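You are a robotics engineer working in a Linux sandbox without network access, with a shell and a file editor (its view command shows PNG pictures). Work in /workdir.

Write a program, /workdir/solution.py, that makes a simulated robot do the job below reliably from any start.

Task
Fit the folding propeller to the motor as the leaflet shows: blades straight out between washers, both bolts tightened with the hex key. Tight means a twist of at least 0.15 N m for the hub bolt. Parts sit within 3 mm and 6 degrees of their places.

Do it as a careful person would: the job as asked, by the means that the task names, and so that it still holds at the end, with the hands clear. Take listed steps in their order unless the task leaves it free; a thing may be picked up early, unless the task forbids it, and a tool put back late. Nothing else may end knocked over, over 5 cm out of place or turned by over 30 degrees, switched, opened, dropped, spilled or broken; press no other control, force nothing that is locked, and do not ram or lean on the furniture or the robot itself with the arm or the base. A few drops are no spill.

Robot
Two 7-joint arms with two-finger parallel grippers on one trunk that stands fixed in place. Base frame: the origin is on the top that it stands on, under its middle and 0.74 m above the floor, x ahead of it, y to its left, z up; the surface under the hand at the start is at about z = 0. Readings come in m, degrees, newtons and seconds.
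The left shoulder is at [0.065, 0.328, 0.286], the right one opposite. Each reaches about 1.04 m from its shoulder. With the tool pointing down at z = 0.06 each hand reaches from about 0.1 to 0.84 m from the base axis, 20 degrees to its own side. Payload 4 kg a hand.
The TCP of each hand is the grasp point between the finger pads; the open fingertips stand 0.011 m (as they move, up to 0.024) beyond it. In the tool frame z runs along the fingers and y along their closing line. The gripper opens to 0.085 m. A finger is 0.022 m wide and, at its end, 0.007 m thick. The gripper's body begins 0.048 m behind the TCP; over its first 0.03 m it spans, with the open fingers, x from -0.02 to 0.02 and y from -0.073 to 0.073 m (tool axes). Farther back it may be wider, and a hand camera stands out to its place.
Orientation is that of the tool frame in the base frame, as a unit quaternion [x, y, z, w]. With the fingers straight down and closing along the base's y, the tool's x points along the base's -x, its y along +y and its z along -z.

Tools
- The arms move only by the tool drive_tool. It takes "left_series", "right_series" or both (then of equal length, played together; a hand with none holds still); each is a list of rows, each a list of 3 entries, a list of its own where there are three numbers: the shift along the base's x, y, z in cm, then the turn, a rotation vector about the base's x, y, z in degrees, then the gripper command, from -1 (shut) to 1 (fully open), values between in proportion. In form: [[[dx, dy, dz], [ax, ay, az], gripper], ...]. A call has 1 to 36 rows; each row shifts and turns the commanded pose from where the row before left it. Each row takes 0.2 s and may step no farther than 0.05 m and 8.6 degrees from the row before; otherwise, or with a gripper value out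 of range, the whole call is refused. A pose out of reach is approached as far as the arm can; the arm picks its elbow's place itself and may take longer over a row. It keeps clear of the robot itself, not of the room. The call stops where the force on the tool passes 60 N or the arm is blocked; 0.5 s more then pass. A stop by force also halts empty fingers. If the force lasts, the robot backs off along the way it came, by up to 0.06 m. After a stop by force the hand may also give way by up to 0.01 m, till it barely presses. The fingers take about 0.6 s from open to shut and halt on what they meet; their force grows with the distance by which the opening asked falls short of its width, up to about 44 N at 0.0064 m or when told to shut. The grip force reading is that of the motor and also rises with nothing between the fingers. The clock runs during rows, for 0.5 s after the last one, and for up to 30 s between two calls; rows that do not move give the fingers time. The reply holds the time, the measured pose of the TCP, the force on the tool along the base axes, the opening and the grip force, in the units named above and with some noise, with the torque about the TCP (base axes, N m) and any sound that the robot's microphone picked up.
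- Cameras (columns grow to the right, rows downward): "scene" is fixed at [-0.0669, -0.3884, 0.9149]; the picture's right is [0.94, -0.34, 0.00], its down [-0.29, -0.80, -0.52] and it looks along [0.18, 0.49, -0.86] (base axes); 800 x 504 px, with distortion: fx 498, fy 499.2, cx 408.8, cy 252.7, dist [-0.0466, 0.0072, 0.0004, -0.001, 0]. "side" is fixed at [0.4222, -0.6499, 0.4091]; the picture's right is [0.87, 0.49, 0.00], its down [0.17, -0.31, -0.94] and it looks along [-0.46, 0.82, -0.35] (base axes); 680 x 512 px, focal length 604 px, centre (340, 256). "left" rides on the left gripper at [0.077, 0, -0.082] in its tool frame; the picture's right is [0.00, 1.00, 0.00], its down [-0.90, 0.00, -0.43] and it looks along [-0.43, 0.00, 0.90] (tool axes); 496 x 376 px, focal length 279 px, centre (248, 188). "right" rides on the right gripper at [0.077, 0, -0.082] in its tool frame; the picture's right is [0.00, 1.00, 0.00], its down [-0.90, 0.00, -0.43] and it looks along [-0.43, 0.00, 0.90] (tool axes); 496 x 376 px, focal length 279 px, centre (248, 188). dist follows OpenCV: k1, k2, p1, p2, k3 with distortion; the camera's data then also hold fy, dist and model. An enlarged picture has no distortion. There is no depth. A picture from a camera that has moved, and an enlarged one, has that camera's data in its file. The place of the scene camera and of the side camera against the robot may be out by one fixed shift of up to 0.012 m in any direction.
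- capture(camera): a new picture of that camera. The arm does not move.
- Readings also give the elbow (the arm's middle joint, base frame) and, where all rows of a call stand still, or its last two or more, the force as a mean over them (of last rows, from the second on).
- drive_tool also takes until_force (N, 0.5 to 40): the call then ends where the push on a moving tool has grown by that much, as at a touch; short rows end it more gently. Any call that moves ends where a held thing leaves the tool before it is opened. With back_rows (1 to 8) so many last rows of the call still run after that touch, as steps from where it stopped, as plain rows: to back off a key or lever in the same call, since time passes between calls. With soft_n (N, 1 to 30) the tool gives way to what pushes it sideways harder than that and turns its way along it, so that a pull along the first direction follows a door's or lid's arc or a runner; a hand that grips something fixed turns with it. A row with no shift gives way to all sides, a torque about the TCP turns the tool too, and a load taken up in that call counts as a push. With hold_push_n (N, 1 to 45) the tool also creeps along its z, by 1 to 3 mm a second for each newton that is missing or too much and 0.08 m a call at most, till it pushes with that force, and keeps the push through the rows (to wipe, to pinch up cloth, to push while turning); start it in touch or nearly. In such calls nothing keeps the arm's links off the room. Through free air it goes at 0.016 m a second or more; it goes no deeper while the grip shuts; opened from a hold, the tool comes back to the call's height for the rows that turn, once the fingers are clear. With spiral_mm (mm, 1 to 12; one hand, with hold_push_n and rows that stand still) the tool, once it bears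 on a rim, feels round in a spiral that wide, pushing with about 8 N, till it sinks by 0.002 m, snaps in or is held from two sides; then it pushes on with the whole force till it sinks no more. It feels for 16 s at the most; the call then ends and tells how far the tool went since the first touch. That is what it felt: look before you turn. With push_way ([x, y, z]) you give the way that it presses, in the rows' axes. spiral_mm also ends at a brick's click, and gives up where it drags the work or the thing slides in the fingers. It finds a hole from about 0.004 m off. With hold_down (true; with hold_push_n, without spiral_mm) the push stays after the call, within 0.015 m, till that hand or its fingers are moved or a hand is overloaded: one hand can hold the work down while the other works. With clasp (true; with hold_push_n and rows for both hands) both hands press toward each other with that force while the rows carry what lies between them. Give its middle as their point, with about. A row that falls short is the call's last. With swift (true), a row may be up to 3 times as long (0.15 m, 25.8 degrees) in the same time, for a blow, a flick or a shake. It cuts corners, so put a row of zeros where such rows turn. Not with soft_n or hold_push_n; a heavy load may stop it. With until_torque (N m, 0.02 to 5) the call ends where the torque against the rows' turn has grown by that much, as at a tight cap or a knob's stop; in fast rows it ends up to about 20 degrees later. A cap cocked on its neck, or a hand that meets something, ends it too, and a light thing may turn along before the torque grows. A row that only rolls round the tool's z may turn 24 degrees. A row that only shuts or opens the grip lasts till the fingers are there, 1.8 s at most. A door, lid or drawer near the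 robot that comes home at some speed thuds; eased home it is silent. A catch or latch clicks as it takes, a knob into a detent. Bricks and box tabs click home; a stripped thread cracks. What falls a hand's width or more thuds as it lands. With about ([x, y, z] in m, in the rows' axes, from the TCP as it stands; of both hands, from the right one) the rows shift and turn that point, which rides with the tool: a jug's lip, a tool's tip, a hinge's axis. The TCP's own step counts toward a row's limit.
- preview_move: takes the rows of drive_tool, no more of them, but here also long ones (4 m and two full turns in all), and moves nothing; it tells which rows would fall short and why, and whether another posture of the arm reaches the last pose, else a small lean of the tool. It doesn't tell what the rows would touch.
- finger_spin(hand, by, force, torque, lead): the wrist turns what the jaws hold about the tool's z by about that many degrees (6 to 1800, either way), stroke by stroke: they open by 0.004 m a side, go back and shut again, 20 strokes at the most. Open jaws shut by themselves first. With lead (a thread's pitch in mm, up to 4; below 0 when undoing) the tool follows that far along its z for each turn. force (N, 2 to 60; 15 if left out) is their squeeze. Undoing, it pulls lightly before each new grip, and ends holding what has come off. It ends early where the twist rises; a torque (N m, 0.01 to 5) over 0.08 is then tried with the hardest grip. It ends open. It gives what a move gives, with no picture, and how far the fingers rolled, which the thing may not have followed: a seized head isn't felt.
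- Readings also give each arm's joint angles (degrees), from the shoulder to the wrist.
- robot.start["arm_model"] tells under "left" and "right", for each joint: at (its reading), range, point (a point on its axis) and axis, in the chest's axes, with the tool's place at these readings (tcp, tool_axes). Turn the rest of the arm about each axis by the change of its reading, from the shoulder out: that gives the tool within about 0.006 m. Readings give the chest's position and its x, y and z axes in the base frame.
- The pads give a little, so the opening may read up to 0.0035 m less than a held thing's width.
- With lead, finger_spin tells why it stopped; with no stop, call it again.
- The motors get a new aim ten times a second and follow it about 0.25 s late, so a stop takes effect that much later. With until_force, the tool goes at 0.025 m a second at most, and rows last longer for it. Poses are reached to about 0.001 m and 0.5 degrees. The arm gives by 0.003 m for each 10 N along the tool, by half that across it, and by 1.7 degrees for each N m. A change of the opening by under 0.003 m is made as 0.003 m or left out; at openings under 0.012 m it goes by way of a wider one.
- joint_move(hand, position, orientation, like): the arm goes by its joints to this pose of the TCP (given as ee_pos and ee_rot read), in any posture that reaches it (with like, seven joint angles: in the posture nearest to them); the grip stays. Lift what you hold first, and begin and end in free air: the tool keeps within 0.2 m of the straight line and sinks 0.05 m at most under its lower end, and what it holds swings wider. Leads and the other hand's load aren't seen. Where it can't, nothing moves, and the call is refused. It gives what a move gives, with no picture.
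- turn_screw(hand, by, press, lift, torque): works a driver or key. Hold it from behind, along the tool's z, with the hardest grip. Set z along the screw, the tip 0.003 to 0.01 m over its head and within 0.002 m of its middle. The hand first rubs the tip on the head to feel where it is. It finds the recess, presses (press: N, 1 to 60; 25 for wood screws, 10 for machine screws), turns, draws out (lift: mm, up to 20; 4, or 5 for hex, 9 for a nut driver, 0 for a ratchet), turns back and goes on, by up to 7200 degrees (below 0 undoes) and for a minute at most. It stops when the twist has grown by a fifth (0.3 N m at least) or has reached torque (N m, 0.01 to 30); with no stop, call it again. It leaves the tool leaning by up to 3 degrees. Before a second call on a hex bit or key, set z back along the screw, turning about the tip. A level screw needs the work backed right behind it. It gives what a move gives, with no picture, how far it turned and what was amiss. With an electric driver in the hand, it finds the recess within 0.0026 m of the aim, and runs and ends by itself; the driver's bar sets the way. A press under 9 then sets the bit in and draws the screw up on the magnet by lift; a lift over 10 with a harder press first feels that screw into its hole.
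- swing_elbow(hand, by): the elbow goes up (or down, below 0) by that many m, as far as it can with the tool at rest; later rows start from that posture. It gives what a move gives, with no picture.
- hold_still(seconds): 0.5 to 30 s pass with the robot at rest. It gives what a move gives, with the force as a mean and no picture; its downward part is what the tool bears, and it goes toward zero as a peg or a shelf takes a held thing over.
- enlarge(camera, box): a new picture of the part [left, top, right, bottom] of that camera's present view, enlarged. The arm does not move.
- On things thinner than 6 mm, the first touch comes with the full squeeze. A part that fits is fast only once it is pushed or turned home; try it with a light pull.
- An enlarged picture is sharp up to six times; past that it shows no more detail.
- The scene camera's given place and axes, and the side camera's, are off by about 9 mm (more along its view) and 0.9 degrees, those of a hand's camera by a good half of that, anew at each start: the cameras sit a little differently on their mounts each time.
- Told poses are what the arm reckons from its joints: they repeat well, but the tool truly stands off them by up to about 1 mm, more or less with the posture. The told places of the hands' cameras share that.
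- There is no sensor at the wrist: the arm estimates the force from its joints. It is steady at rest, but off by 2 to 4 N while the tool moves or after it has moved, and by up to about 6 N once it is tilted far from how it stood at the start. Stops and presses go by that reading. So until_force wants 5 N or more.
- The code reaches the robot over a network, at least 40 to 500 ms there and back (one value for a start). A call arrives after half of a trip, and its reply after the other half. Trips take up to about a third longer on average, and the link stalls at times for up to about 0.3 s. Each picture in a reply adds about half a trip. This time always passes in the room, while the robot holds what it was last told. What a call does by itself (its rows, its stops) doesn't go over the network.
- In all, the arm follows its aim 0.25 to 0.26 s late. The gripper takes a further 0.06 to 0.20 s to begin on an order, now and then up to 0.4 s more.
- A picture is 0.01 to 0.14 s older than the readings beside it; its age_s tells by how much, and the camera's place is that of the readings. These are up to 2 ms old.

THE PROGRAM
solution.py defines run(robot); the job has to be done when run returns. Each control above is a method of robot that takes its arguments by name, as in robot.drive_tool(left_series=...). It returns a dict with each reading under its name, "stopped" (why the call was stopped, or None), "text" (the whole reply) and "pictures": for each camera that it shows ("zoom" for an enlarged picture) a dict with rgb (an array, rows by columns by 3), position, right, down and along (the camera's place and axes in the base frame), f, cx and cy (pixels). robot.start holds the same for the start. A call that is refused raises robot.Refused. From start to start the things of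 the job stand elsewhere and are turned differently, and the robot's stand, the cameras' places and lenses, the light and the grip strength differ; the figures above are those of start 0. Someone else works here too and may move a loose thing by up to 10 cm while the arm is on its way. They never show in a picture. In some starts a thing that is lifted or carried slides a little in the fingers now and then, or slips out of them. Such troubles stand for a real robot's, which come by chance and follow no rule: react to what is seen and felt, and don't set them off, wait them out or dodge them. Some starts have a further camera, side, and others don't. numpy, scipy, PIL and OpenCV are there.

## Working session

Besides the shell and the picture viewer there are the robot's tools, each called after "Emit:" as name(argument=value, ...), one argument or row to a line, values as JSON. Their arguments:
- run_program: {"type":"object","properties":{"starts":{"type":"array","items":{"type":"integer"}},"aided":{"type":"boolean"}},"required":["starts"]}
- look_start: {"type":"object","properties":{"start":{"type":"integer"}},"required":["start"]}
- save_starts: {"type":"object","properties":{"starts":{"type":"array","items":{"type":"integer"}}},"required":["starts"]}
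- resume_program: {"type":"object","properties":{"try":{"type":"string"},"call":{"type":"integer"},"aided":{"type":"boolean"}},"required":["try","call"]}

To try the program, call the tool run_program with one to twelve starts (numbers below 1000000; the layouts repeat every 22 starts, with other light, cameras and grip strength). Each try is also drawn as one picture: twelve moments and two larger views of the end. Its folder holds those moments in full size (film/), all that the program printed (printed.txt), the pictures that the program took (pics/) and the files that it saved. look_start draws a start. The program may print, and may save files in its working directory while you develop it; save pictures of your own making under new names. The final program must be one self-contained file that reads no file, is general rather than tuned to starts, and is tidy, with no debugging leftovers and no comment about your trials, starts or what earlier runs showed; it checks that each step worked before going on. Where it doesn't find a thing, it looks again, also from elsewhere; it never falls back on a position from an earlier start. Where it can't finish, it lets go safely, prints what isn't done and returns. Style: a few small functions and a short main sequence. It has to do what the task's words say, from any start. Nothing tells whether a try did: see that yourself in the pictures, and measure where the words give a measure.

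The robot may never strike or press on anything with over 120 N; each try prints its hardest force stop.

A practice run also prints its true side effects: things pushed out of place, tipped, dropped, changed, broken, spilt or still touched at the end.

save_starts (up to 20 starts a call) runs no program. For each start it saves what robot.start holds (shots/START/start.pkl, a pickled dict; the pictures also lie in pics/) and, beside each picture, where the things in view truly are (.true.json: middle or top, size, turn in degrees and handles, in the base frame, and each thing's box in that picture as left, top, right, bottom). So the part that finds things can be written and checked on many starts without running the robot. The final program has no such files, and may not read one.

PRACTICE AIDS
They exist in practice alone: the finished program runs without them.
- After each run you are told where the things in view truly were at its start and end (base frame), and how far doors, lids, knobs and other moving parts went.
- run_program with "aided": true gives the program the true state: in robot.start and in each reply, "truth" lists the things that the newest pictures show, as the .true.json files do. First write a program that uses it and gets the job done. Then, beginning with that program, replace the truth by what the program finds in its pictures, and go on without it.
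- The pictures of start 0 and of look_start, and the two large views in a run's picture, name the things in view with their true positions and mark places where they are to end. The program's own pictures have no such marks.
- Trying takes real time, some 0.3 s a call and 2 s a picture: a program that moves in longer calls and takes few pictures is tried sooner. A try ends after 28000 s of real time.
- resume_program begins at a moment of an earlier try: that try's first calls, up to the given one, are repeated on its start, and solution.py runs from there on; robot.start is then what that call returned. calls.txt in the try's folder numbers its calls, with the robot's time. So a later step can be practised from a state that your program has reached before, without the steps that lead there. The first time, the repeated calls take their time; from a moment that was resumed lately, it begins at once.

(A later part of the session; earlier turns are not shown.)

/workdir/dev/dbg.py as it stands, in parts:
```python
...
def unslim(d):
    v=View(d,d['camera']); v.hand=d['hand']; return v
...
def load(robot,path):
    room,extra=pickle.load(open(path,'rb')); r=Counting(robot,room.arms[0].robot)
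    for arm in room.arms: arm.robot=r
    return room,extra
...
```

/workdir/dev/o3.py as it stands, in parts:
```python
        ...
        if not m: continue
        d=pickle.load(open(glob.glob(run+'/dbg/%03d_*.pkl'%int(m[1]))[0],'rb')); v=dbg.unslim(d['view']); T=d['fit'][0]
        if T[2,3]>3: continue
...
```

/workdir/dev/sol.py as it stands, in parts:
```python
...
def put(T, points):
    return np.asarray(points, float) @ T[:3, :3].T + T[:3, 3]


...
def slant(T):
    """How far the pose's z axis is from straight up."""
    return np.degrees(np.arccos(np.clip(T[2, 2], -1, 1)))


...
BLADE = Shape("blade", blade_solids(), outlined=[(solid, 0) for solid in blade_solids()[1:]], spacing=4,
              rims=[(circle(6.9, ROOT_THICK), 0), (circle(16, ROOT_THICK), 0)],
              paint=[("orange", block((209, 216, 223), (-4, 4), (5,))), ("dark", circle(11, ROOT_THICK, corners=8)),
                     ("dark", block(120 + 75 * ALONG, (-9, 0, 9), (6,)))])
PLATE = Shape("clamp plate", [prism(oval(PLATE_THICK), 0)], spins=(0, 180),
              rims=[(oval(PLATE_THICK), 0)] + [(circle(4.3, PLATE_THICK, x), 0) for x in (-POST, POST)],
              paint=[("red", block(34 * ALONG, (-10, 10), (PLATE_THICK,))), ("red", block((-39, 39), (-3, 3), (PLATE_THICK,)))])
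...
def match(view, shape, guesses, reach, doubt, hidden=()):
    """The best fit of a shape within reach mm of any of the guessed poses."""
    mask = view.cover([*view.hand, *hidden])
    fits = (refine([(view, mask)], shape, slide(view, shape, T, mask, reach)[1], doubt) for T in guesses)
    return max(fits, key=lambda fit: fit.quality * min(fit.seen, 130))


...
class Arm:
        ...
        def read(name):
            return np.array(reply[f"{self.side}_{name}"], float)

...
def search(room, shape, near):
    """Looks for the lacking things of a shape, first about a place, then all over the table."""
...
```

```bash
cd /workdir; for r in 059_start1 059_start7 059_start8 059_start11 059_start12 056_start2 056_start3 056_start7; do echo $r; grep -A6 " pick bolt" runs/$r/trace.txt | grep -v "look_again\|feel\|STOPPED\|line_up\|STEP\|--\|search\|small\|stray\|check_hold\|aside" | sed 's/\[[0-9]*\]//; s/  */ /g' | tr '\n' ' ' | sed 's/ pick bolt/\n/g' | grep -v " 5\.\] w 13 25" | cut -c1-150; done
```

```text
059_start1

 l m-1.3 t25 yaw32 at [145. 571. 11.] w 13 23.0  !! in pick : a bolt is lost 
 l m-5.9 t45 yaw40 at [142. 573. 11.] w 13 23.0  gap 12.9  set l m-3.1 t45 yaw118 at [181. 768. 6.] 
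 l m-7.2 t25 yaw-40 at [165. 598. 11.] w 13 23.0  !! in pick : a bolt is lost 
 l m-6.7 t-35 yaw-120 at [146. 596. 11.] w 13 23  gap 13.3  set l m-5.8 t55 yaw-0 at [154. 624. 6.] 
 l m-5.2 t20 yaw26 at [168. 641. 8.] w 13 23.0  gap 12.9  set l m-2.2 t35 yaw137 at [282. 697. 6.] 
 l m-9.0 t-40 yaw-43 at [283. 698. 6.] w 13 23  gap 12.9  set l m-6.1 t50 yaw15 at [155. 625. 6.] 
 l m-5.2 t-35 yaw116 at [181. 768. 6.] w 13 23  gap 12.9  set l m-5.3 t55 yaw-15 at [155. 625. 6.] 
059_start7

 r m-1.6 t25 yaw37 at [147. 132. 11.] w 13 23.0  !! in pick : a bolt is lost 
 r m-2.2 t25 yaw48 at [147. 129. 11.] w 13 23.0  gap 12.8  set r m-0.9 t25 yaw-158 at [230. 260. 6.] 
 l m-4.6 t-35 yaw-164 at [229. 262. 6.] w 13 23  gap 12.8  set l m-6.5 t55 yaw-0 at [155. 125. 6.] 
059_start8

 l m-2.4 t40 yaw26 at [192. 125. 8.] w 13 23.0  !! in pick : the bolt has moved 
 r m-1.6 t25 yaw26 at [193. 125. 11.] w 13 23.0  !! in pick : a bolt is lost 
 r m-1.6 t25 yaw13 at [193. 113. 11.] w 13 23.0  gap 12.7  set r m-1.3 t25 yaw-144 at [212. 215. 6.] 
 l m-8.2 t-40 yaw-135 at [213. 214. 6.] w 13 23  gap 12.7  set l m-7.2 t50 yaw30 at [204. 125. 6.] 
059_start11

 r m-5.8 t-35 yaw40 at [ 178. -560. 11.] w 13 23  gap 13.2  set r m-5.0 t55 yaw-150 at [ 147. -624. 6.] 
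059_start12

 r m-3.3 t25 yaw-16 at [144. 134. 11.] w 20.0 30.0  gap 20.1  set r m-2.1 t-20 yaw127 at [240. 287. 6.] 
 l m-4.7 t-35 yaw-142 at [240. 286. 6.] w 13 23  gap 12.7  set l m-6.7 t55 yaw15 at [154. 126. 6.]  REFUSED joint_move it found no way there; nothing 
056_start2

 l m-4.6 t20 yaw159 at [172. -68. 11.] w 20.0 30.0  gap 20.1  set l m-4.8 t-10 yaw-72 at [ 138. -223. 6.] 
 l m-6.2 t-35 yaw-161 at [ 139. -225. 7.] w 13 23  gap 12.9  set l m-6.4 t55 yaw-150 at [ 147. -125. 6.] 
056_start3

 r m-14.8 t-45 yaw-15 at [ 173. -628. 11.] w 13 23  !! in pick : a bolt is lost 
 r m-4.8 t-20 yaw75 at [ 169. -642. 11.] w 20.0 30.0  gap 19.9  set r m-3.5 t-5 yaw-95 at [ 296. -719. 6.]  !! in travel : a bolt is lost 
 r m-6.9 t-35 yaw-37 at [ 133. -779. 7.] w 13 23  gap 12.8  set r m-6.1 t55 yaw-135 at [ 145. -625. 6.]  !! in travel : a bolt is lost 
 r m-2.9 t25 yaw90 at [ 193. -798. 7.] w 13 23.0  !! in pick : the bolt has moved  drag bolt right [ 194. -783. 7.] [ -0. -25. 0.] tilt 20  !! in fit_
 r m-2.2 t25 yaw-101 at [ 198. -804. 6.] w 13 23.0  !! in pick : the bolt has moved  drag bolt right [ 200. -790. 9.] [23. 10. 0.] tilt 0  !! in fit_p
 r m-25.3 t45 yaw77 at [ 208. -805. 6.] w 13 19  gap 12.8  set r m-19.6 t-45 yaw30 at [ 145. -625. 6.] 
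056_start7

 r m-1.5 t25 yaw37 at [148. 132. 11.] w 13 23.0  gap 12.3  set r m-1.2 t25 yaw106 at [270. 14. 6.]  !! in travel : a bolt is lost 
 r m-3.3 t25 yaw-88 at [160. 219. 7.] w 20.0 30.0  !! in pick : a bolt is lost 
 r m-6.1 t-35 yaw17 at [161. 226. 7.] w 13 23  !! in pick : a bolt is lost 
 r m-4.3 t15 yaw5 at [174. 230. 6.] w 13 23.0  !! in pick : the bolt has moved  drag bolt right [158. 229. 8.] [23. 10. 0.] tilt 0  !! in fit_part : a
 r m-4.4 t25 yaw-84 at [179. 232. 7.] w 20.0 30.0  !! in pick : the bolt has moved  drag bolt right [167. 231. 8.] [23. 10. 0.] tilt 35  !! in fit_par
 r m-1.7 t25 yaw7 at [183. 232. 7.] w 13 23.0  !! in pick : the bolt has moved  drag bolt right [169. 231. 9.] [18. 18. 0.] tilt 45  !! in fit_part : 
 r m-4.7 t10 yaw-99 at [185. 235. 7.] w 20.0 30.0  !! in pick : a bolt is lost 
 r m-5.5 t15 yaw-25 at [194. 242. 7.] w 13 23.0  !! in pick : the bolt has moved 
```

```bash
cd /workdir; awk '/STEP 8 /,/STEP 9 /' runs/059_start8/trace.txt | cut -c1-170 | grep -v "feel" ; awk '/STEP 8 /,/STEP 9 /' runs/059_start8/trace.txt | grep feel | awk '{printf "%s ", $NF}'; awk '/STEP 13 /,/STEP 15 /' runs/059_start8/trace.txt | cut -c1-170
```

```text
[257] STEP 8 fit a clamp plate 7 t 584 cpu 37
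[257]  pick clamp plate r m-1.0 t25 yaw-15 at [ 312. -439.    0.] w 34 46
[267]    #46 look_again clamp plate q0.88 n232 [ 1.3 -1.2 -0.2  0.   0.  -0.5] TRUE-seen [0.5 0.5 0.2] yaw 0.1 tilt 0.0
[271]    gap 34.1
[271]  set r m-4.6 t25 yaw91 at [ 195. -250.   67.]
[273]    aside 40
[275]    #47 line_up posts q0.95 n56 [ 0.9 -0.6  0.   0.   0.  -0. ] 
[276]    #48 check_hold clamp plate q0.66 n195 [ 0.6 -0.  -0.  -2.  -4.4 -0.1] TRUE-seen [ 0.2  0.8 -2.2] yaw 0.5 tilt 4.0
[279]    aside 40
[281]    #49 line_up posts q0.93 n54 [-0.2  0.2  0.   0.   0.   0. ] 
[282]    #50 check_hold clamp plate q0.60 n194 [ 0.5 -0.5 -0.  -2.  -4.5  0.3] TRUE-seen [-0.8  0.8 -1.9] yaw 0.3 tilt 4.0
[303]    aside 20
[305]    #51 line_up posts q0.78 n41 [-0.6  0.5 -0.  -0.  -0.  -0.1] 
[306]    #52 check_hold clamp plate q0.58 n198 [ 0.2 -0.6 -0.  -3.1 -0.4  1. ] TRUE-seen [-0.4  0.8 -2.2] yaw -0.9 tilt 8.0
[342]    aside 20
[344]    #53 line_up posts q0.70 n46 [ 0.2  0.1 -0.  -0.  -0.  -0.2] 
[345]    #54 check_hold clamp plate q0.62 n196 [-0.2 -0.4 -0.  -2.9  1.9  0.2] TRUE-seen [-0.5  0.8 -1.9] yaw -0.6 tilt 9.0
[400] !! in set_down : the clamp plate does not go onto its seat
[400]  set r m-1.0 t25 yaw-15 at [ 313. -440.   -0.]
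[407]    #55 look_again clamp plate q0.86 n232 [-0.6  0.5 -0.2  0.   0.  -0.8] TRUE-seen [ 0.1 -0.1  0.3] yaw -0.2 tilt 0.0
[407] STEP 9 fit a clamp plate 7 t 789 cpu 39
1.] 69.8 71.4 71.2 71.5 71.6 72.8 73.1 71.2 70.7 70.7 70.9 73.1 73.4 73.5 73.3 73.4 73.1 73.0 71.3 70.7 70.0 69.7 69.7 72.1 72.5 72.6 72.8 72.9 72.8 73.0 72.9 72.9 72.5 72.3 72.4 72.3 71.4 69.8 3.6 [554] STEP 13 fit a clamp plate 7 t 1159 cpu 63
[554]  pick clamp plate r m-0.7 t25 yaw-126 at [ 125. -650.   -0.] w 34 46
[560]    #67 look_again clamp plate q0.84 n233 [ 0.7 -0.3 -0.2  0.  -0.  -0. ] TRUE-seen [0.6 0.5 0.3] yaw 0.3 tilt 0.0
[562]    feel False short 0.2 F [-1.  0.  1.] 
[564]    gap 34.1
[564]  set r m-7.7 t25 yaw90 at [ 195. -250.   67.]
[567]    aside 40
[569]    #68 line_up posts q0.93 n56 [-0.1 -0.1  0.  -0.   0.   0. ] 
[570]    #69 check_hold clamp plate q0.56 n194 [-0.8 -0.5 -0.  -3.   1.4 -0.4] TRUE-seen [ 0.5  0.4 -2.7] yaw 0.2 tilt 4.0
[571] STOPPED drive_tool stopped in row 4 (right hand): the held thing left the tool; the commanded pose is now the measured one
[574]    #70 look_again clamp plate q0.51 n234 [-1.8 -2.7 -0.   0.   0.  -0.2] TRUE-seen [-91.1  25.7 -67. ] yaw 59.0 tilt 0.0
[574] !! in set_down : a clamp plate is lost
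[574] search clamp plate [ 195. -250.   71.]
[579]    #71 fallen clamp plate 2 [ 102. -227.   -0.] slant 0.0
[596]    #72 round clamp plate 5 face True slant 0 TRUE-seen [-0.6  0.7  0. ] yaw -0.1 tilt 0.0
[596] found [ 102. -227.    4.] slant 0 TRUE-seen [-0.6  0.7  0. ] yaw -0.1 tilt 0.0
[596] STEP 14 fit a clamp plate 7 t 1249 cpu 67
[596]  pick clamp plate l m-4.3 t25 yaw149 at [ 103. -228.   -0.] w 34 46
[603]    #73 look_again clamp plate q0.89 n219 [ 0.2  0.6 -0.2 -0.  -0.  -0. ] TRUE-seen [-0.7  0.1  0.2] yaw -0.1 tilt 0.0
[605]    feel False short 0.3 F [0. 0. 1.] 
[607]    gap 34.1
[607]  set l m-6.1 t25 yaw90 at [ 195. -250.   67.]
[610]    aside 40
[612]    #74 line_up posts q0.80 n56 [ 0.3  0.8 -0.  -0.   0.  -0. ] 
[613]    #75 check_hold clamp plate q0.77 n198 [ 0.2  0.2 -0.  -2.6 -2.4  0.4] TRUE-seen [-0.4 -0.4  1.1] yaw 0.2 tilt 0.0
[615]    feel False short 0.7 F [ 1. -0.  2.] z 66.8
[618]    #76 look_again clamp plate q0.89 n234 [ 0.3 -0.  -0.1 -0.   0.  -0.7] TRUE-seen [-0.4 -0.6  0.1] yaw 0.5 tilt 0.0
[618] STEP 15 fit a bolt 8 t 1291 cpu 68
```

```bash
cd /workdir; sed -n 75,178p dev/src/c_pictures.py; cat dev/o4.py
```

```text
    facing = not shape.solids or T[:3, 2] @ (view.camera[:3, 3] - T[:3, 3]) > 0.25 * distance(view.camera, T)
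    rows = [along_loop(view, T, loop, polarity) for loop, polarity in shape.rims if facing]
    hulls = [view.project(put(T, solid)).astype(np.float32) for solid, _ in shape.outlined]
    whole = view.cover(shape.placed(T), 0) if hulls else None
    for (solid, polarity), pixels in zip(shape.outlined, hulls):
        edge = along_loop(view, T, solid[cv2.convexHull(pixels, returnPoints=False)[:, 0]], polarity)
        if len(edge):
            beyond = view.project(put(T, edge[:, :3])) + 3 * edge[:, 3:5]
            rows.append(edge[view.sample(whole, beyond[None])[0] == 0])
    rows = np.vstack(rows + [np.zeros((0, 6))])
    return rows[view.shows(put(T, rows[:, :3]), mask)]


def contrast(change, polarity):
    """Edge strength from the colour change outward, counting only the right sense."""
    return norm(change, axis=-1) * (polarity * change.sum(-1) <= 0)


def nearest_edges(view, pixels, rows, span):
    """For each model point, the offset to the likeliest edge within span pixels, and its strength."""
    steps = np.arange(-span - 1.5, span + 1.6, 0.5)
    profile = view.sample(view.smooth, pixels[:, None] + steps[:, None] * rows[:, None, 3:5])
    power = contrast(profile[:, 4:] - profile[:, :-4], rows[:, 5:]) / 2
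    left, middle, right, steps = power[:, :-2], power[:, 1:-1], power[:, 2:], steps[3:-3]
    peak = (middle >= left) & (middle > right)
    best = np.argmax(peak * np.sqrt(middle) * np.exp(-0.5 * (steps / span) ** 2), 1)
    a, b, c, is_peak = (v[np.arange(len(best)), best] for v in (left, middle, right, peak))
    return steps[best] + 0.25 * (a - c) / np.minimum(a - 2 * b + c, -1e-6), b * is_peak


def slide(view, shape, T, mask, reach):
    """Slides a shape over the picture by up to reach mm. Gives its best score and pose."""
    rows = model_edges(view, shape, T, mask)
    if len(rows) < 12:
        return 0.0, T
    rows = rows[::len(rows) // 90 + 1]
    middle = put(T, rows[:, :3]).mean(0)
    span = reach * view.scale(middle)
    stride = max(1.0, span / 16)
    steps = np.arange(-int(span / stride), int(span / stride) + 1) * stride
    shifts = np.array(list(product(steps, steps)))
    pixels, across = view.project(put(T, rows[:, :3])) + shifts[:, None], rows[:, 3:5] * max(1.2, 0.75 * stride)
    change = view.sample(view.smooth, pixels + across) - view.sample(view.smooth, pixels - across)
    power = contrast(change, rows[:, 5])
    scores = (power / (power + 25)).mean(1) * (1 - 0.15 * (norm(shifts, axis=1) / max(span, 1)) ** 2)
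    best = np.argmax(scores)
    ray = middle - view.camera[:3, 3]
    sideways = view.camera[:3, :2] @ shifts[best] / view.scale(middle)
    if ray[2] < -0.5 * norm(ray):
        sideways -= ray * sideways[2] / ray[2]
    return scores[best], at(*sideways) @ T


def refine(sights, shape, T, doubt):
    """Pulls a pose onto the edges in one or more views, each with its mask. doubt: its uncertainty, as a step."""
    def offsets(s):
        return np.hstack([(view.project(put(nudged(T, s), rows[:, :3])) * rows[:, 3:5]).sum(1) for view, rows in edges])

    step, stiffness = np.zeros(6), np.diag(1 / np.square(doubt))
    for span in (6, 3, 2, None):
        S = nudged(T, step)
        edges = [(view, rows) for view, mask in sights if len(rows := model_edges(view, shape, S, mask)) >= 12]
        if not edges:
            return Fit(T, 0.0, 0)
        found, power = np.hstack([nearest_edges(view, view.project(put(S, rows[:, :3])), rows, span or 3) for view, rows in edges])
        if span is None:
            near = abs(found) < np.clip(0.3 * edges[0][0].scale(T[:3, 3]), 1.3, 2.5)
            return Fit(S, np.mean(near & (power > 2.5)), len(found))
        wanted = offsets(step) + found
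        for _ in range(5):
            error = offsets(step) - wanted
            slope = np.stack([(offsets(step + d) - wanted - error) / 0.01 for d in 0.01 * np.eye(6)], 1)
            weight = power / (power + 6) / (1 + (error / (0.25 * span)) ** 2) * min(1, 60 / len(found)) * 2
            step = step - np.linalg.solve(slope.T * weight @ slope + stiffness,
                                          slope.T * weight @ error + stiffness @ step)


def match(view, shape, guesses, reach, doubt, hidden=()):
    """The best fit of a shape within reach mm of any of the guessed poses."""
    mask = view.cover([*view.hand, *hidden])
    fits = (refine([(view, mask)], shape, slide(view, shape, T, mask, reach)[1], doubt) for T in guesses)
    return max(fits, key=lambda fit: fit.quality * min(fit.seen, 130))


def agreement(views, shape, poses):
    """For each of many poses, how well the colours in the views agree with the shape's paint."""
    shares, masks = [], [view.cover(view.hand, 5) for view in views]
    for colour, marks in shape.paint:
        points = marks @ poses[:, :3, :3].transpose(0, 2, 1) + poses[:, None, :3, 3]
        seen = np.array([view.shows(points, mask) for view, mask in zip(views, masks)])
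        right = np.array([view.sample(view.colours[colour], view.project(points)) for view in views])
        shares.append((seen * right).sum((0, 2)) / np.maximum(seen.sum((0, 2)), 0.5 * len(marks)))
    return np.mean(shares, 0)


def best_painted(views, shape, poses, spread):
    """The pose near any of the given ones, within a step of about the spread, that agrees best with the colours."""
    for scale in (1, 0.5, 0.25, 0.1):
        best = np.array(poses)[np.argsort(agreement(views, shape, np.array(poses)))[-20:]]
        poses = [nudged(T, DICE.normal(0, scale, 6) * spread) for T in best for _ in range(20)] + list(best)
    scores = agreement(views, shape, np.array(poses))
    return scores.max(), poses[np.argmax(scores)]


import pickle,glob,re,sys,sol,dbg
from sol import *
rows=[]
for f in sorted(glob.glob('../runs/05[6-9]*/dbg/*_bolt.pkl')+glob.glob('../runs/06*/dbg/*_bolt.pkl')):
    d=pickle.load(open(f,'rb'))
    if 'pixel' not in d: continue
    v=dbg.unslim(d['view'])
    ts=[t for t in d['truth'] if 'bolt' in t['name'] and norm(v.project(1000*np.array(t['centre']))-d['pixel'])/v.scale(1000*np.array(t['centre']))<14]
    sure,T=stray_fit(v,BOLT,d['pixel'],d['solids'])
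    if ts:
        t=ts[0]; e=norm(put(T,(0,0,10))-1000*np.array(t['centre']))
        rows.append((f[8:-9],v.focal,t['tilt'],slant(T),e,sure))
    else: rows.append((f[8:-9],v.focal,-1,slant(T),0,sure))
for big in (0,1):
    R=[r for r in rows if (r[1]>900)==big]
    good=[r for r in R if r[2]>=0]
    print('close' if big else 'far',len(good),'wrong slant',sum(abs(r[2]-r[3])>8 for r in good),'err>2.2',sum(r[4]>2.2 for r in good),'sure',np.percentile([r[5] for r in good],[0,10,50]).round(2),'false',np.sort([r[5] for r in R if r[2]<0])[::-1][:8].round(2))
    if big or len(sys.argv)>1:
        for r in good:
            if abs(r[2]-r[3])>8 or r[4]>2.2 or r[5]<.62: print('  %s f%.0f true %.0f got %.0f err %.1f sure %.2f'%r)
```

```bash
cd /workdir/dev; cat > o11.py <<'EOF'
import pickle,glob,re,sys,sol,dbg
from sol import *
np.set_printoptions(precision=1,suppress=True,linewidth=200)
cases=[]
for run in sorted(glob.glob('../runs/05[69]*')):
    for l in open(run+'/trace.txt'):
        m=re.search(r'#(\d+) check_hold (\w+).*TRUE-seen \[(.*?)\].*tilt (\S+)',l)
        if not m or float(m[4])>30: continue
        d=pickle.load(open(glob.glob(run+'/dbg/%03d_*.pkl'%int(m[1]))[0],'rb')); s=dbg.SH[d['shape']]
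        c=(s.points.max(0)+s.points.min(0))/2
        cases.append((run[8:],m[1],s,dbg.unslim(d['view']),d['guesses'][0],put(d['fit'][0],c)+np.array(m[3].split(),float),float(m[4]),c))
for shape,doubts in ((PLATE,[(3,3,.1,3,3,2),(3,3,1,3,3,2),(3,3,1,.5,.5,2),(3,3,.1,.2,.2,2),(3,3,2,1,1,2)]),(BLADE,[(3,3,.1,3,3,2),(3,3,1,3,3,2),(3,3,1,.5,.5,2),(3,3,.1,.2,.2,2)])):
    for r,n,s,v,G,true,tilt,c in cases:
        if s is not shape: continue
        o=''
        for db in doubts:
            f=match(v,s,[G],8,db); e=true-put(f.pose,c); o+=' | q%.2f xy%.1f z%4.1f t%.0f'%(f.quality,norm(e[:2]),e[2],slant(f.pose))
        print(r[4:],n,'true t%.0f'%tilt,o)
EOF
python3 o11.py
```

```text
start1 49 true t0  | q0.90 xy0.6 z 0.8 t1 | q0.93 xy0.7 z 1.6 t1 | q0.91 xy0.7 z 1.5 t0 | q0.91 xy0.6 z 0.8 t0 | q0.91 xy0.7 z 1.7 t0
start2 43 true t0  | q0.81 xy0.8 z 0.3 t1 | q0.90 xy1.0 z 1.3 t1 | q0.87 xy1.0 z 1.1 t0 | q0.82 xy0.8 z 0.3 t0 | q0.91 xy1.0 z 1.3 t0
start3 54 true t0  | q0.86 xy0.8 z 0.5 t1 | q0.88 xy0.9 z 1.2 t1 | q0.87 xy0.9 z 1.1 t0 | q0.86 xy0.7 z 0.5 t0 | q0.87 xy0.9 z 1.2 t1
start7 51 true t0  | q0.87 xy0.8 z-0.5 t1 | q0.89 xy0.8 z-0.1 t1 | q0.90 xy0.8 z-0.1 t0 | q0.85 xy0.8 z-0.5 t0 | q0.89 xy0.8 z-0.1 t0
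start9 37 true t0  | q0.79 xy0.3 z 0.4 t1 | q0.92 xy0.6 z 1.8 t1 | q0.93 xy0.6 z 1.8 t0 | q0.78 xy0.3 z 0.4 t0 | q0.92 xy0.7 z 2.1 t1
start1 49 true t0  | q0.89 xy0.4 z 0.9 t1 | q0.89 xy0.4 z 1.5 t1 | q0.90 xy0.4 z 1.2 t0 | q0.90 xy0.4 z 0.9 t0 | q0.90 xy0.4 z 1.4 t1
start10 60 true t0  | q0.88 xy0.9 z 0.4 t1 | q0.91 xy0.8 z 1.1 t1 | q0.91 xy0.8 z 0.9 t0 | q0.88 xy0.8 z 0.4 t0 | q0.91 xy0.8 z 1.1 t0
start11 42 true t0  | q0.87 xy0.7 z-0.1 t1 | q0.88 xy0.7 z 0.7 t1 | q0.88 xy0.7 z 0.6 t0 | q0.86 xy0.6 z-0.1 t0 | q0.88 xy0.7 z 0.7 t0
start12 1176 true t0  | q0.74 xy0.4 z 1.1 t1 | q0.81 xy0.3 z 2.1 t1 | q0.82 xy0.3 z 2.1 t0 | q0.75 xy0.5 z 1.1 t0 | q0.80 xy0.3 z 2.2 t0
start7 51 true t0  | q0.85 xy0.6 z 0.3 t1 | q0.90 xy0.7 z 1.3 t1 | q0.92 xy0.7 z 1.1 t0 | q0.81 xy0.6 z 0.3 t0 | q0.91 xy0.7 z 1.3 t0
start8 48 true t4  | q0.66 xy0.8 z-2.2 t5 | q0.90 xy0.6 z 1.0 t2 | q0.77 xy0.7 z 0.2 t0 | q0.45 xy1.5 z-2.2 t0 | q0.91 xy0.6 z 1.2 t1
start8 50 true t4  | q0.60 xy1.1 z-1.9 t5 | q0.92 xy0.6 z 0.7 t3 | q0.95 xy0.7 z 1.0 t0 | q0.52 xy1.0 z-1.9 t0 | q0.94 xy0.6 z 1.2 t0
start8 52 true t8  | q0.58 xy0.9 z-2.2 t3 | q0.90 xy0.5 z 1.0 t4 | q0.77 xy0.3 z 0.3 t0 | q0.47 xy1.0 z-2.2 t0 | q0.85 xy0.3 z 1.0 t1
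start8 54 true t9  | q0.62 xy0.9 z-1.9 t3 | q0.88 xy0.3 z 0.7 t5 | q0.75 xy0.1 z 0.4 t0 | q0.49 xy1.1 z-1.9 t0 | q0.81 xy0.1 z 1.0 t1
start8 69 true t4  | q0.56 xy0.6 z-2.7 t3 | q0.80 xy0.3 z 1.2 t2 | q0.67 xy0.3 z 0.0 t0 | q0.50 xy1.6 z-2.7 t0 | q0.85 xy0.4 z 1.5 t2
start8 75 true t0  | q0.77 xy0.6 z 1.1 t4 | q0.93 xy0.5 z 2.4 t1 | q0.94 xy0.4 z 2.5 t0 | q0.70 xy0.6 z 1.1 t0 | q0.94 xy0.4 z 2.6 t1
start1 30 true t1  | q0.96 xy0.9 z 1.2 t2 | q0.97 xy1.0 z 1.3 t1 | q0.96 xy0.9 z 0.2 t0 | q0.94 xy0.8 z-0.6 t0
start2 26 true t1  | q0.92 xy0.7 z-1.5 t2 | q0.92 xy0.7 z-1.6 t2 | q0.90 xy0.5 z-0.2 t0 | q0.90 xy0.5 z-0.3 t0
start2 30 true t1  | q0.91 xy0.8 z 1.3 t2 | q0.91 xy0.8 z 1.7 t2 | q0.91 xy0.7 z-1.1 t0 | q0.91 xy0.7 z-1.6 t0
start3 24 true t2  | q0.88 xy0.3 z 0.4 t2 | q0.87 xy0.2 z 0.2 t2 | q0.80 xy1.1 z-1.2 t1 | q0.71 xy1.7 z-2.9 t0
start3 28 true t0  | q0.88 xy0.6 z 6.7 t4 | q0.87 xy0.5 z 6.4 t4 | q0.81 xy0.2 z 0.1 t0 | q0.74 xy0.3 z-0.7 t0
start7 31 true t0  | q0.92 xy0.8 z 2.0 t2 | q0.92 xy0.8 z 1.7 t2 | q0.87 xy0.8 z-0.2 t0 | q0.88 xy0.8 z-0.5 t0
start7 35 true t4  | q0.84 xy0.8 z 1.9 t5 | q0.83 xy0.8 z 1.9 t5 | q0.72 xy1.3 z-6.4 t0 | q0.70 xy1.4 z-7.2 t0
start9 21 true t0  | q0.90 xy0.1 z-2.4 t2 | q0.90 xy0.3 z-1.0 t1 | q0.89 xy0.2 z-0.1 t0 | q0.90 xy0.1 z-0.4 t0
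start9 25 true t1  | q0.88 xy1.1 z 5.8 t5 | q0.88 xy1.1 z 5.6 t4 | q0.76 xy0.5 z-1.7 t0 | q0.76 xy0.3 z-2.7 t0
start1 33 true t1  | q0.96 xy0.4 z 0.8 t1 | q0.97 xy0.5 z 0.7 t1 | q0.96 xy0.4 z-0.3 t0 | q0.95 xy0.3 z-0.8 t0
start1 37 true t0  | q0.84 xy0.4 z 3.1 t2 | q0.85 xy0.4 z 3.6 t2 | q0.84 xy0.4 z 0.3 t0 | q0.82 xy0.4 z 0.2 t0
start10 44 true t1  | q0.73 xy0.9 z 1.0 t1 | q0.82 xy1.1 z 1.3 t2 | q0.75 xy1.0 z-0.2 t0 | q0.74 xy0.9 z-0.9 t0
start10 48 true t4  | q0.89 xy0.1 z 2.3 t5 | q0.88 xy0.1 z 2.1 t5 | q0.76 xy0.8 z-5.8 t0 | q0.74 xy0.6 z-6.9 t0
start11 26 true t0  | q0.91 xy0.7 z 0.8 t0 | q0.91 xy1.2 z 0.8 t1 | q0.89 xy0.7 z 0.0 t0 | q0.86 xy0.5 z-0.2 t0
start11 30 true t0  | q0.94 xy0.8 z 4.4 t2 | q0.94 xy0.8 z 5.0 t3 | q0.90 xy0.9 z 0.6 t0 | q0.89 xy0.9 z 0.3 t0
start12 142 true t1  | q0.87 xy0.8 z 2.9 t2 | q0.88 xy0.7 z 2.7 t1 | q0.88 xy0.6 z 1.0 t0 | q0.86 xy0.7 z 0.3 t0
start12 146 true t9  | q0.60 xy0.4 z-12.6 t2 | q0.63 xy0.3 z-12.0 t3 | q0.60 xy0.4 z-15.6 t0 | q0.60 xy0.5 z-15.5 t0
start7 28 true t4  | q0.79 xy1.6 z-9.4 t2 | q0.78 xy1.6 z-9.4 t2 | q0.79 xy1.4 z-7.7 t0 | q0.80 xy1.5 z-7.5 t0
start7 32 true t6  | q0.85 xy0.5 z 1.0 t6 | q0.85 xy0.5 z 1.6 t7 | q0.67 xy1.6 z-9.8 t0 | q0.65 xy1.5 z-10.5 t0
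start8 32 true t1  | q0.88 xy0.8 z 1.0 t1 | q0.89 xy0.8 z 1.0 t1 | q0.88 xy0.7 z 0.1 t0 | q0.86 xy0.7 z-0.3 t0
start8 36 true t0  | q0.90 xy1.3 z 4.9 t3 | q0.91 xy1.4 z 5.5 t3 | q0.82 xy1.1 z 0.8 t0 | q0.82 xy1.1 z 0.6 t0
```

```bash
cd /workdir; python3 - <<'EOF'
import glob,re
for f in sorted(glob.glob('runs/05[69]_*/trace.txt')):
    T=open(f).read()
    for blk in T.split(']  set ')[1:]:
        blk=re.split(r'STEP|\]  pick|\]  set',blk)[0]
        m=re.search(r'check_hold bolt (q\S+) \S+ (\[.*?\]) TRUE-seen (\[.*?\]).*tilt (\S+)',blk)
        if m:
            z=re.findall(r'feel (\w)\w+ short.* z (\S+)',blk)
            sq=lambda s:re.sub(r'\s+',' ',s)
            print(f[8:16],re.search(r't(\S+)',blk)[1],m[1],sq(m[2]),sq(m[3]),m[4],' '.join(a+b for a,b in z)[:70],'!!' if '!!' in blk else '')
EOF
```

```text
_start1/ 55 q0.85 [ 0.6 0.4 -0. 0.1 -0.3 -0. ] [-0.6 0.3 1.2] 1.0 F5.0 
_start1/ 35 q0.90 [ 0.2 -0.5 0. 0. 0. -0. ] [ 0.7 0.3 -0.3] 0.0 F68.5 
_start1/ 55 q0.85 [ 0.6 -0.4 -0. 0.1 -0. -0. ] [-0.3 0.3 0.3] 2.0 F5.0 
_start1/ 35 q0.87 [ 2.5 -0. -0. -0. -0.1 0. ] [ 1.1 0.3 -2.5] 5.0 T76.8 T77.1 T77.1 T77.1 T76.9 T71.2 !!
_start2/ 25 q0.92 [ 0.3 0.8 0. -0.1 0.1 -0. ] [0.1 0.8 0.9] 1.0 F68.1 
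_start2/ 55 q0.82 [-0.2 0.2 0. -0.2 0.4 0. ] [-0.4 0.5 1.1] 0.0 F5.1 
_start2/ 25 q0.78 [ 0.4 -0.4 0. 0.1 0. -0. ] [-1. 0.9 0.6] 3.0 F67.7 
_start3/ 25 q0.97 [ 0.3 -0.4 0. -0. 0. -0. ] [ 0.2 -0. 0. ] 0.0 T68.5 
_start3/ -45 q0.38 [-2. 2.4 2.3 0.1 0. -0. ] [ 3. -2.1 -2. ] 1.0 F4.9 !!
_start3/ 35 q0.81 [-0.4 -0.5 -0.1 0. 0. -0. ] [ 0.3 1. -3.8] 3.0 T72.6 
_start7/ 25 q0.92 [ 0.3 0.2 -0. -0. -0.1 0. ] [-0. -0.1 -0.8] 0.0 F69.6 
_start9/ 25 q0.89 [-0.6 -0.5 0. 0.1 -0. -0. ] [-0.1 -0.3 1.2] 1.0 F68.4 
_start9/ 25 q0.93 [-0.4 -0.2 -0. 0.3 0.1 -0. ] [ 0.2 -0.6 0.5] 3.0 F68.1 
_start1/ 55 q0.69 [ 1.7 -2.5 0. -0. -0. -0. ] [-1.6 1. -1.4] 5.0 T7.3 
_start1/ 50 q0.65 [ 0.6 -0.3 -0. 0. -0.1 0. ] [-0. -0.1 1.2] 1.0 F4.6 
_start1/ 35 q0.90 [ 0. -0.2 0. 0.1 0. -0. ] [0.5 0.2 1.2] 0.0 F68.3 
_start1/ 55 q0.76 [ 0.7 -0.2 0. -0.2 -0.4 -0. ] [-0.1 0.4 1.3] 1.0 F5.3 
_start1/ 45 q0.81 [-0.1 0.1 -0. -0.1 0.2 0. ] [ 0.3 -0.4 0.8] 2.0 T68.8 
_start10 25 q0.79 [ 0. 1.2 0. -0.1 0. 0. ] [ 0.1 -0.7 0.2] 5.0 F69.4 
_start10 25 q0.98 [-0.1 -0.1 0. -0.1 0.1 0. ] [0.5 0.8 0.2] 0.0 T69.1 
_start11 25 q0.97 [-0. 0.2 0.1 -0.1 0.1 0. ] [-0.4 -0.7 0.7] 1.0 F68.4 
_start11 55 q0.71 [-0.8 -0.4 0. -0.2 0.4 -0. ] [0.2 0.8 1.6] 1.0 F4.7 
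_start11 35 q0.95 [ 0.3 0. 0. -0. 0.1 0. ] [-0.7 -0.7 0.4] 1.0 T68.2 
_start12 25 q0.94 [-0.1 0.3 0. -0.1 0. -0. ] [-0.8 0. 0.6] 2.0 T70.2 
_start12 55 q0.69 [-0.7 -0.8 0. 0. -0.3 -0. ] [-0.5 -0.4 -0.8] 1.0 F5.2 
_start12 25 q0.57 [ 0.9 0.4 -0. 0. -0.1 0. ] [-1.4 -0.4 -0.9] 1.0 T70.3 
_start7/ 25 q0.96 [ 0.3 0.3 0. -0.1 -0. 0. ] [0.1 0.5 0. ] 0.0 T68.8 
_start7/ 55 q0.81 [ 0.4 0.1 -0. -0.2 -0.2 -0. ] [-0.6 0.1 1. ] 1.0 F4.8 
_start7/ 25 q0.77 [ 0. 0.5 -0. -0.1 0.1 0. ] [-1.4 0.2 -0.1] 5.0 F69.1 
_start8/ 25 q0.90 [ 0.1 0.2 -0. -0.1 0. 0. ] [-0.5 -0.2 0.5] 6.0 T73.8 F68.7 
_start8/ 50 q0.68 [-0.3 0.3 -0. 0. -0.1 -0. ] [-0.3 -0.2 0.7] 1.0 F4.5 
_start8/ 25 q0.94 [ 0.1 -0.3 0. -0.1 -0.1 -0. ] [-0.6 -0.2 0.3] 3.0 T68.8 
```

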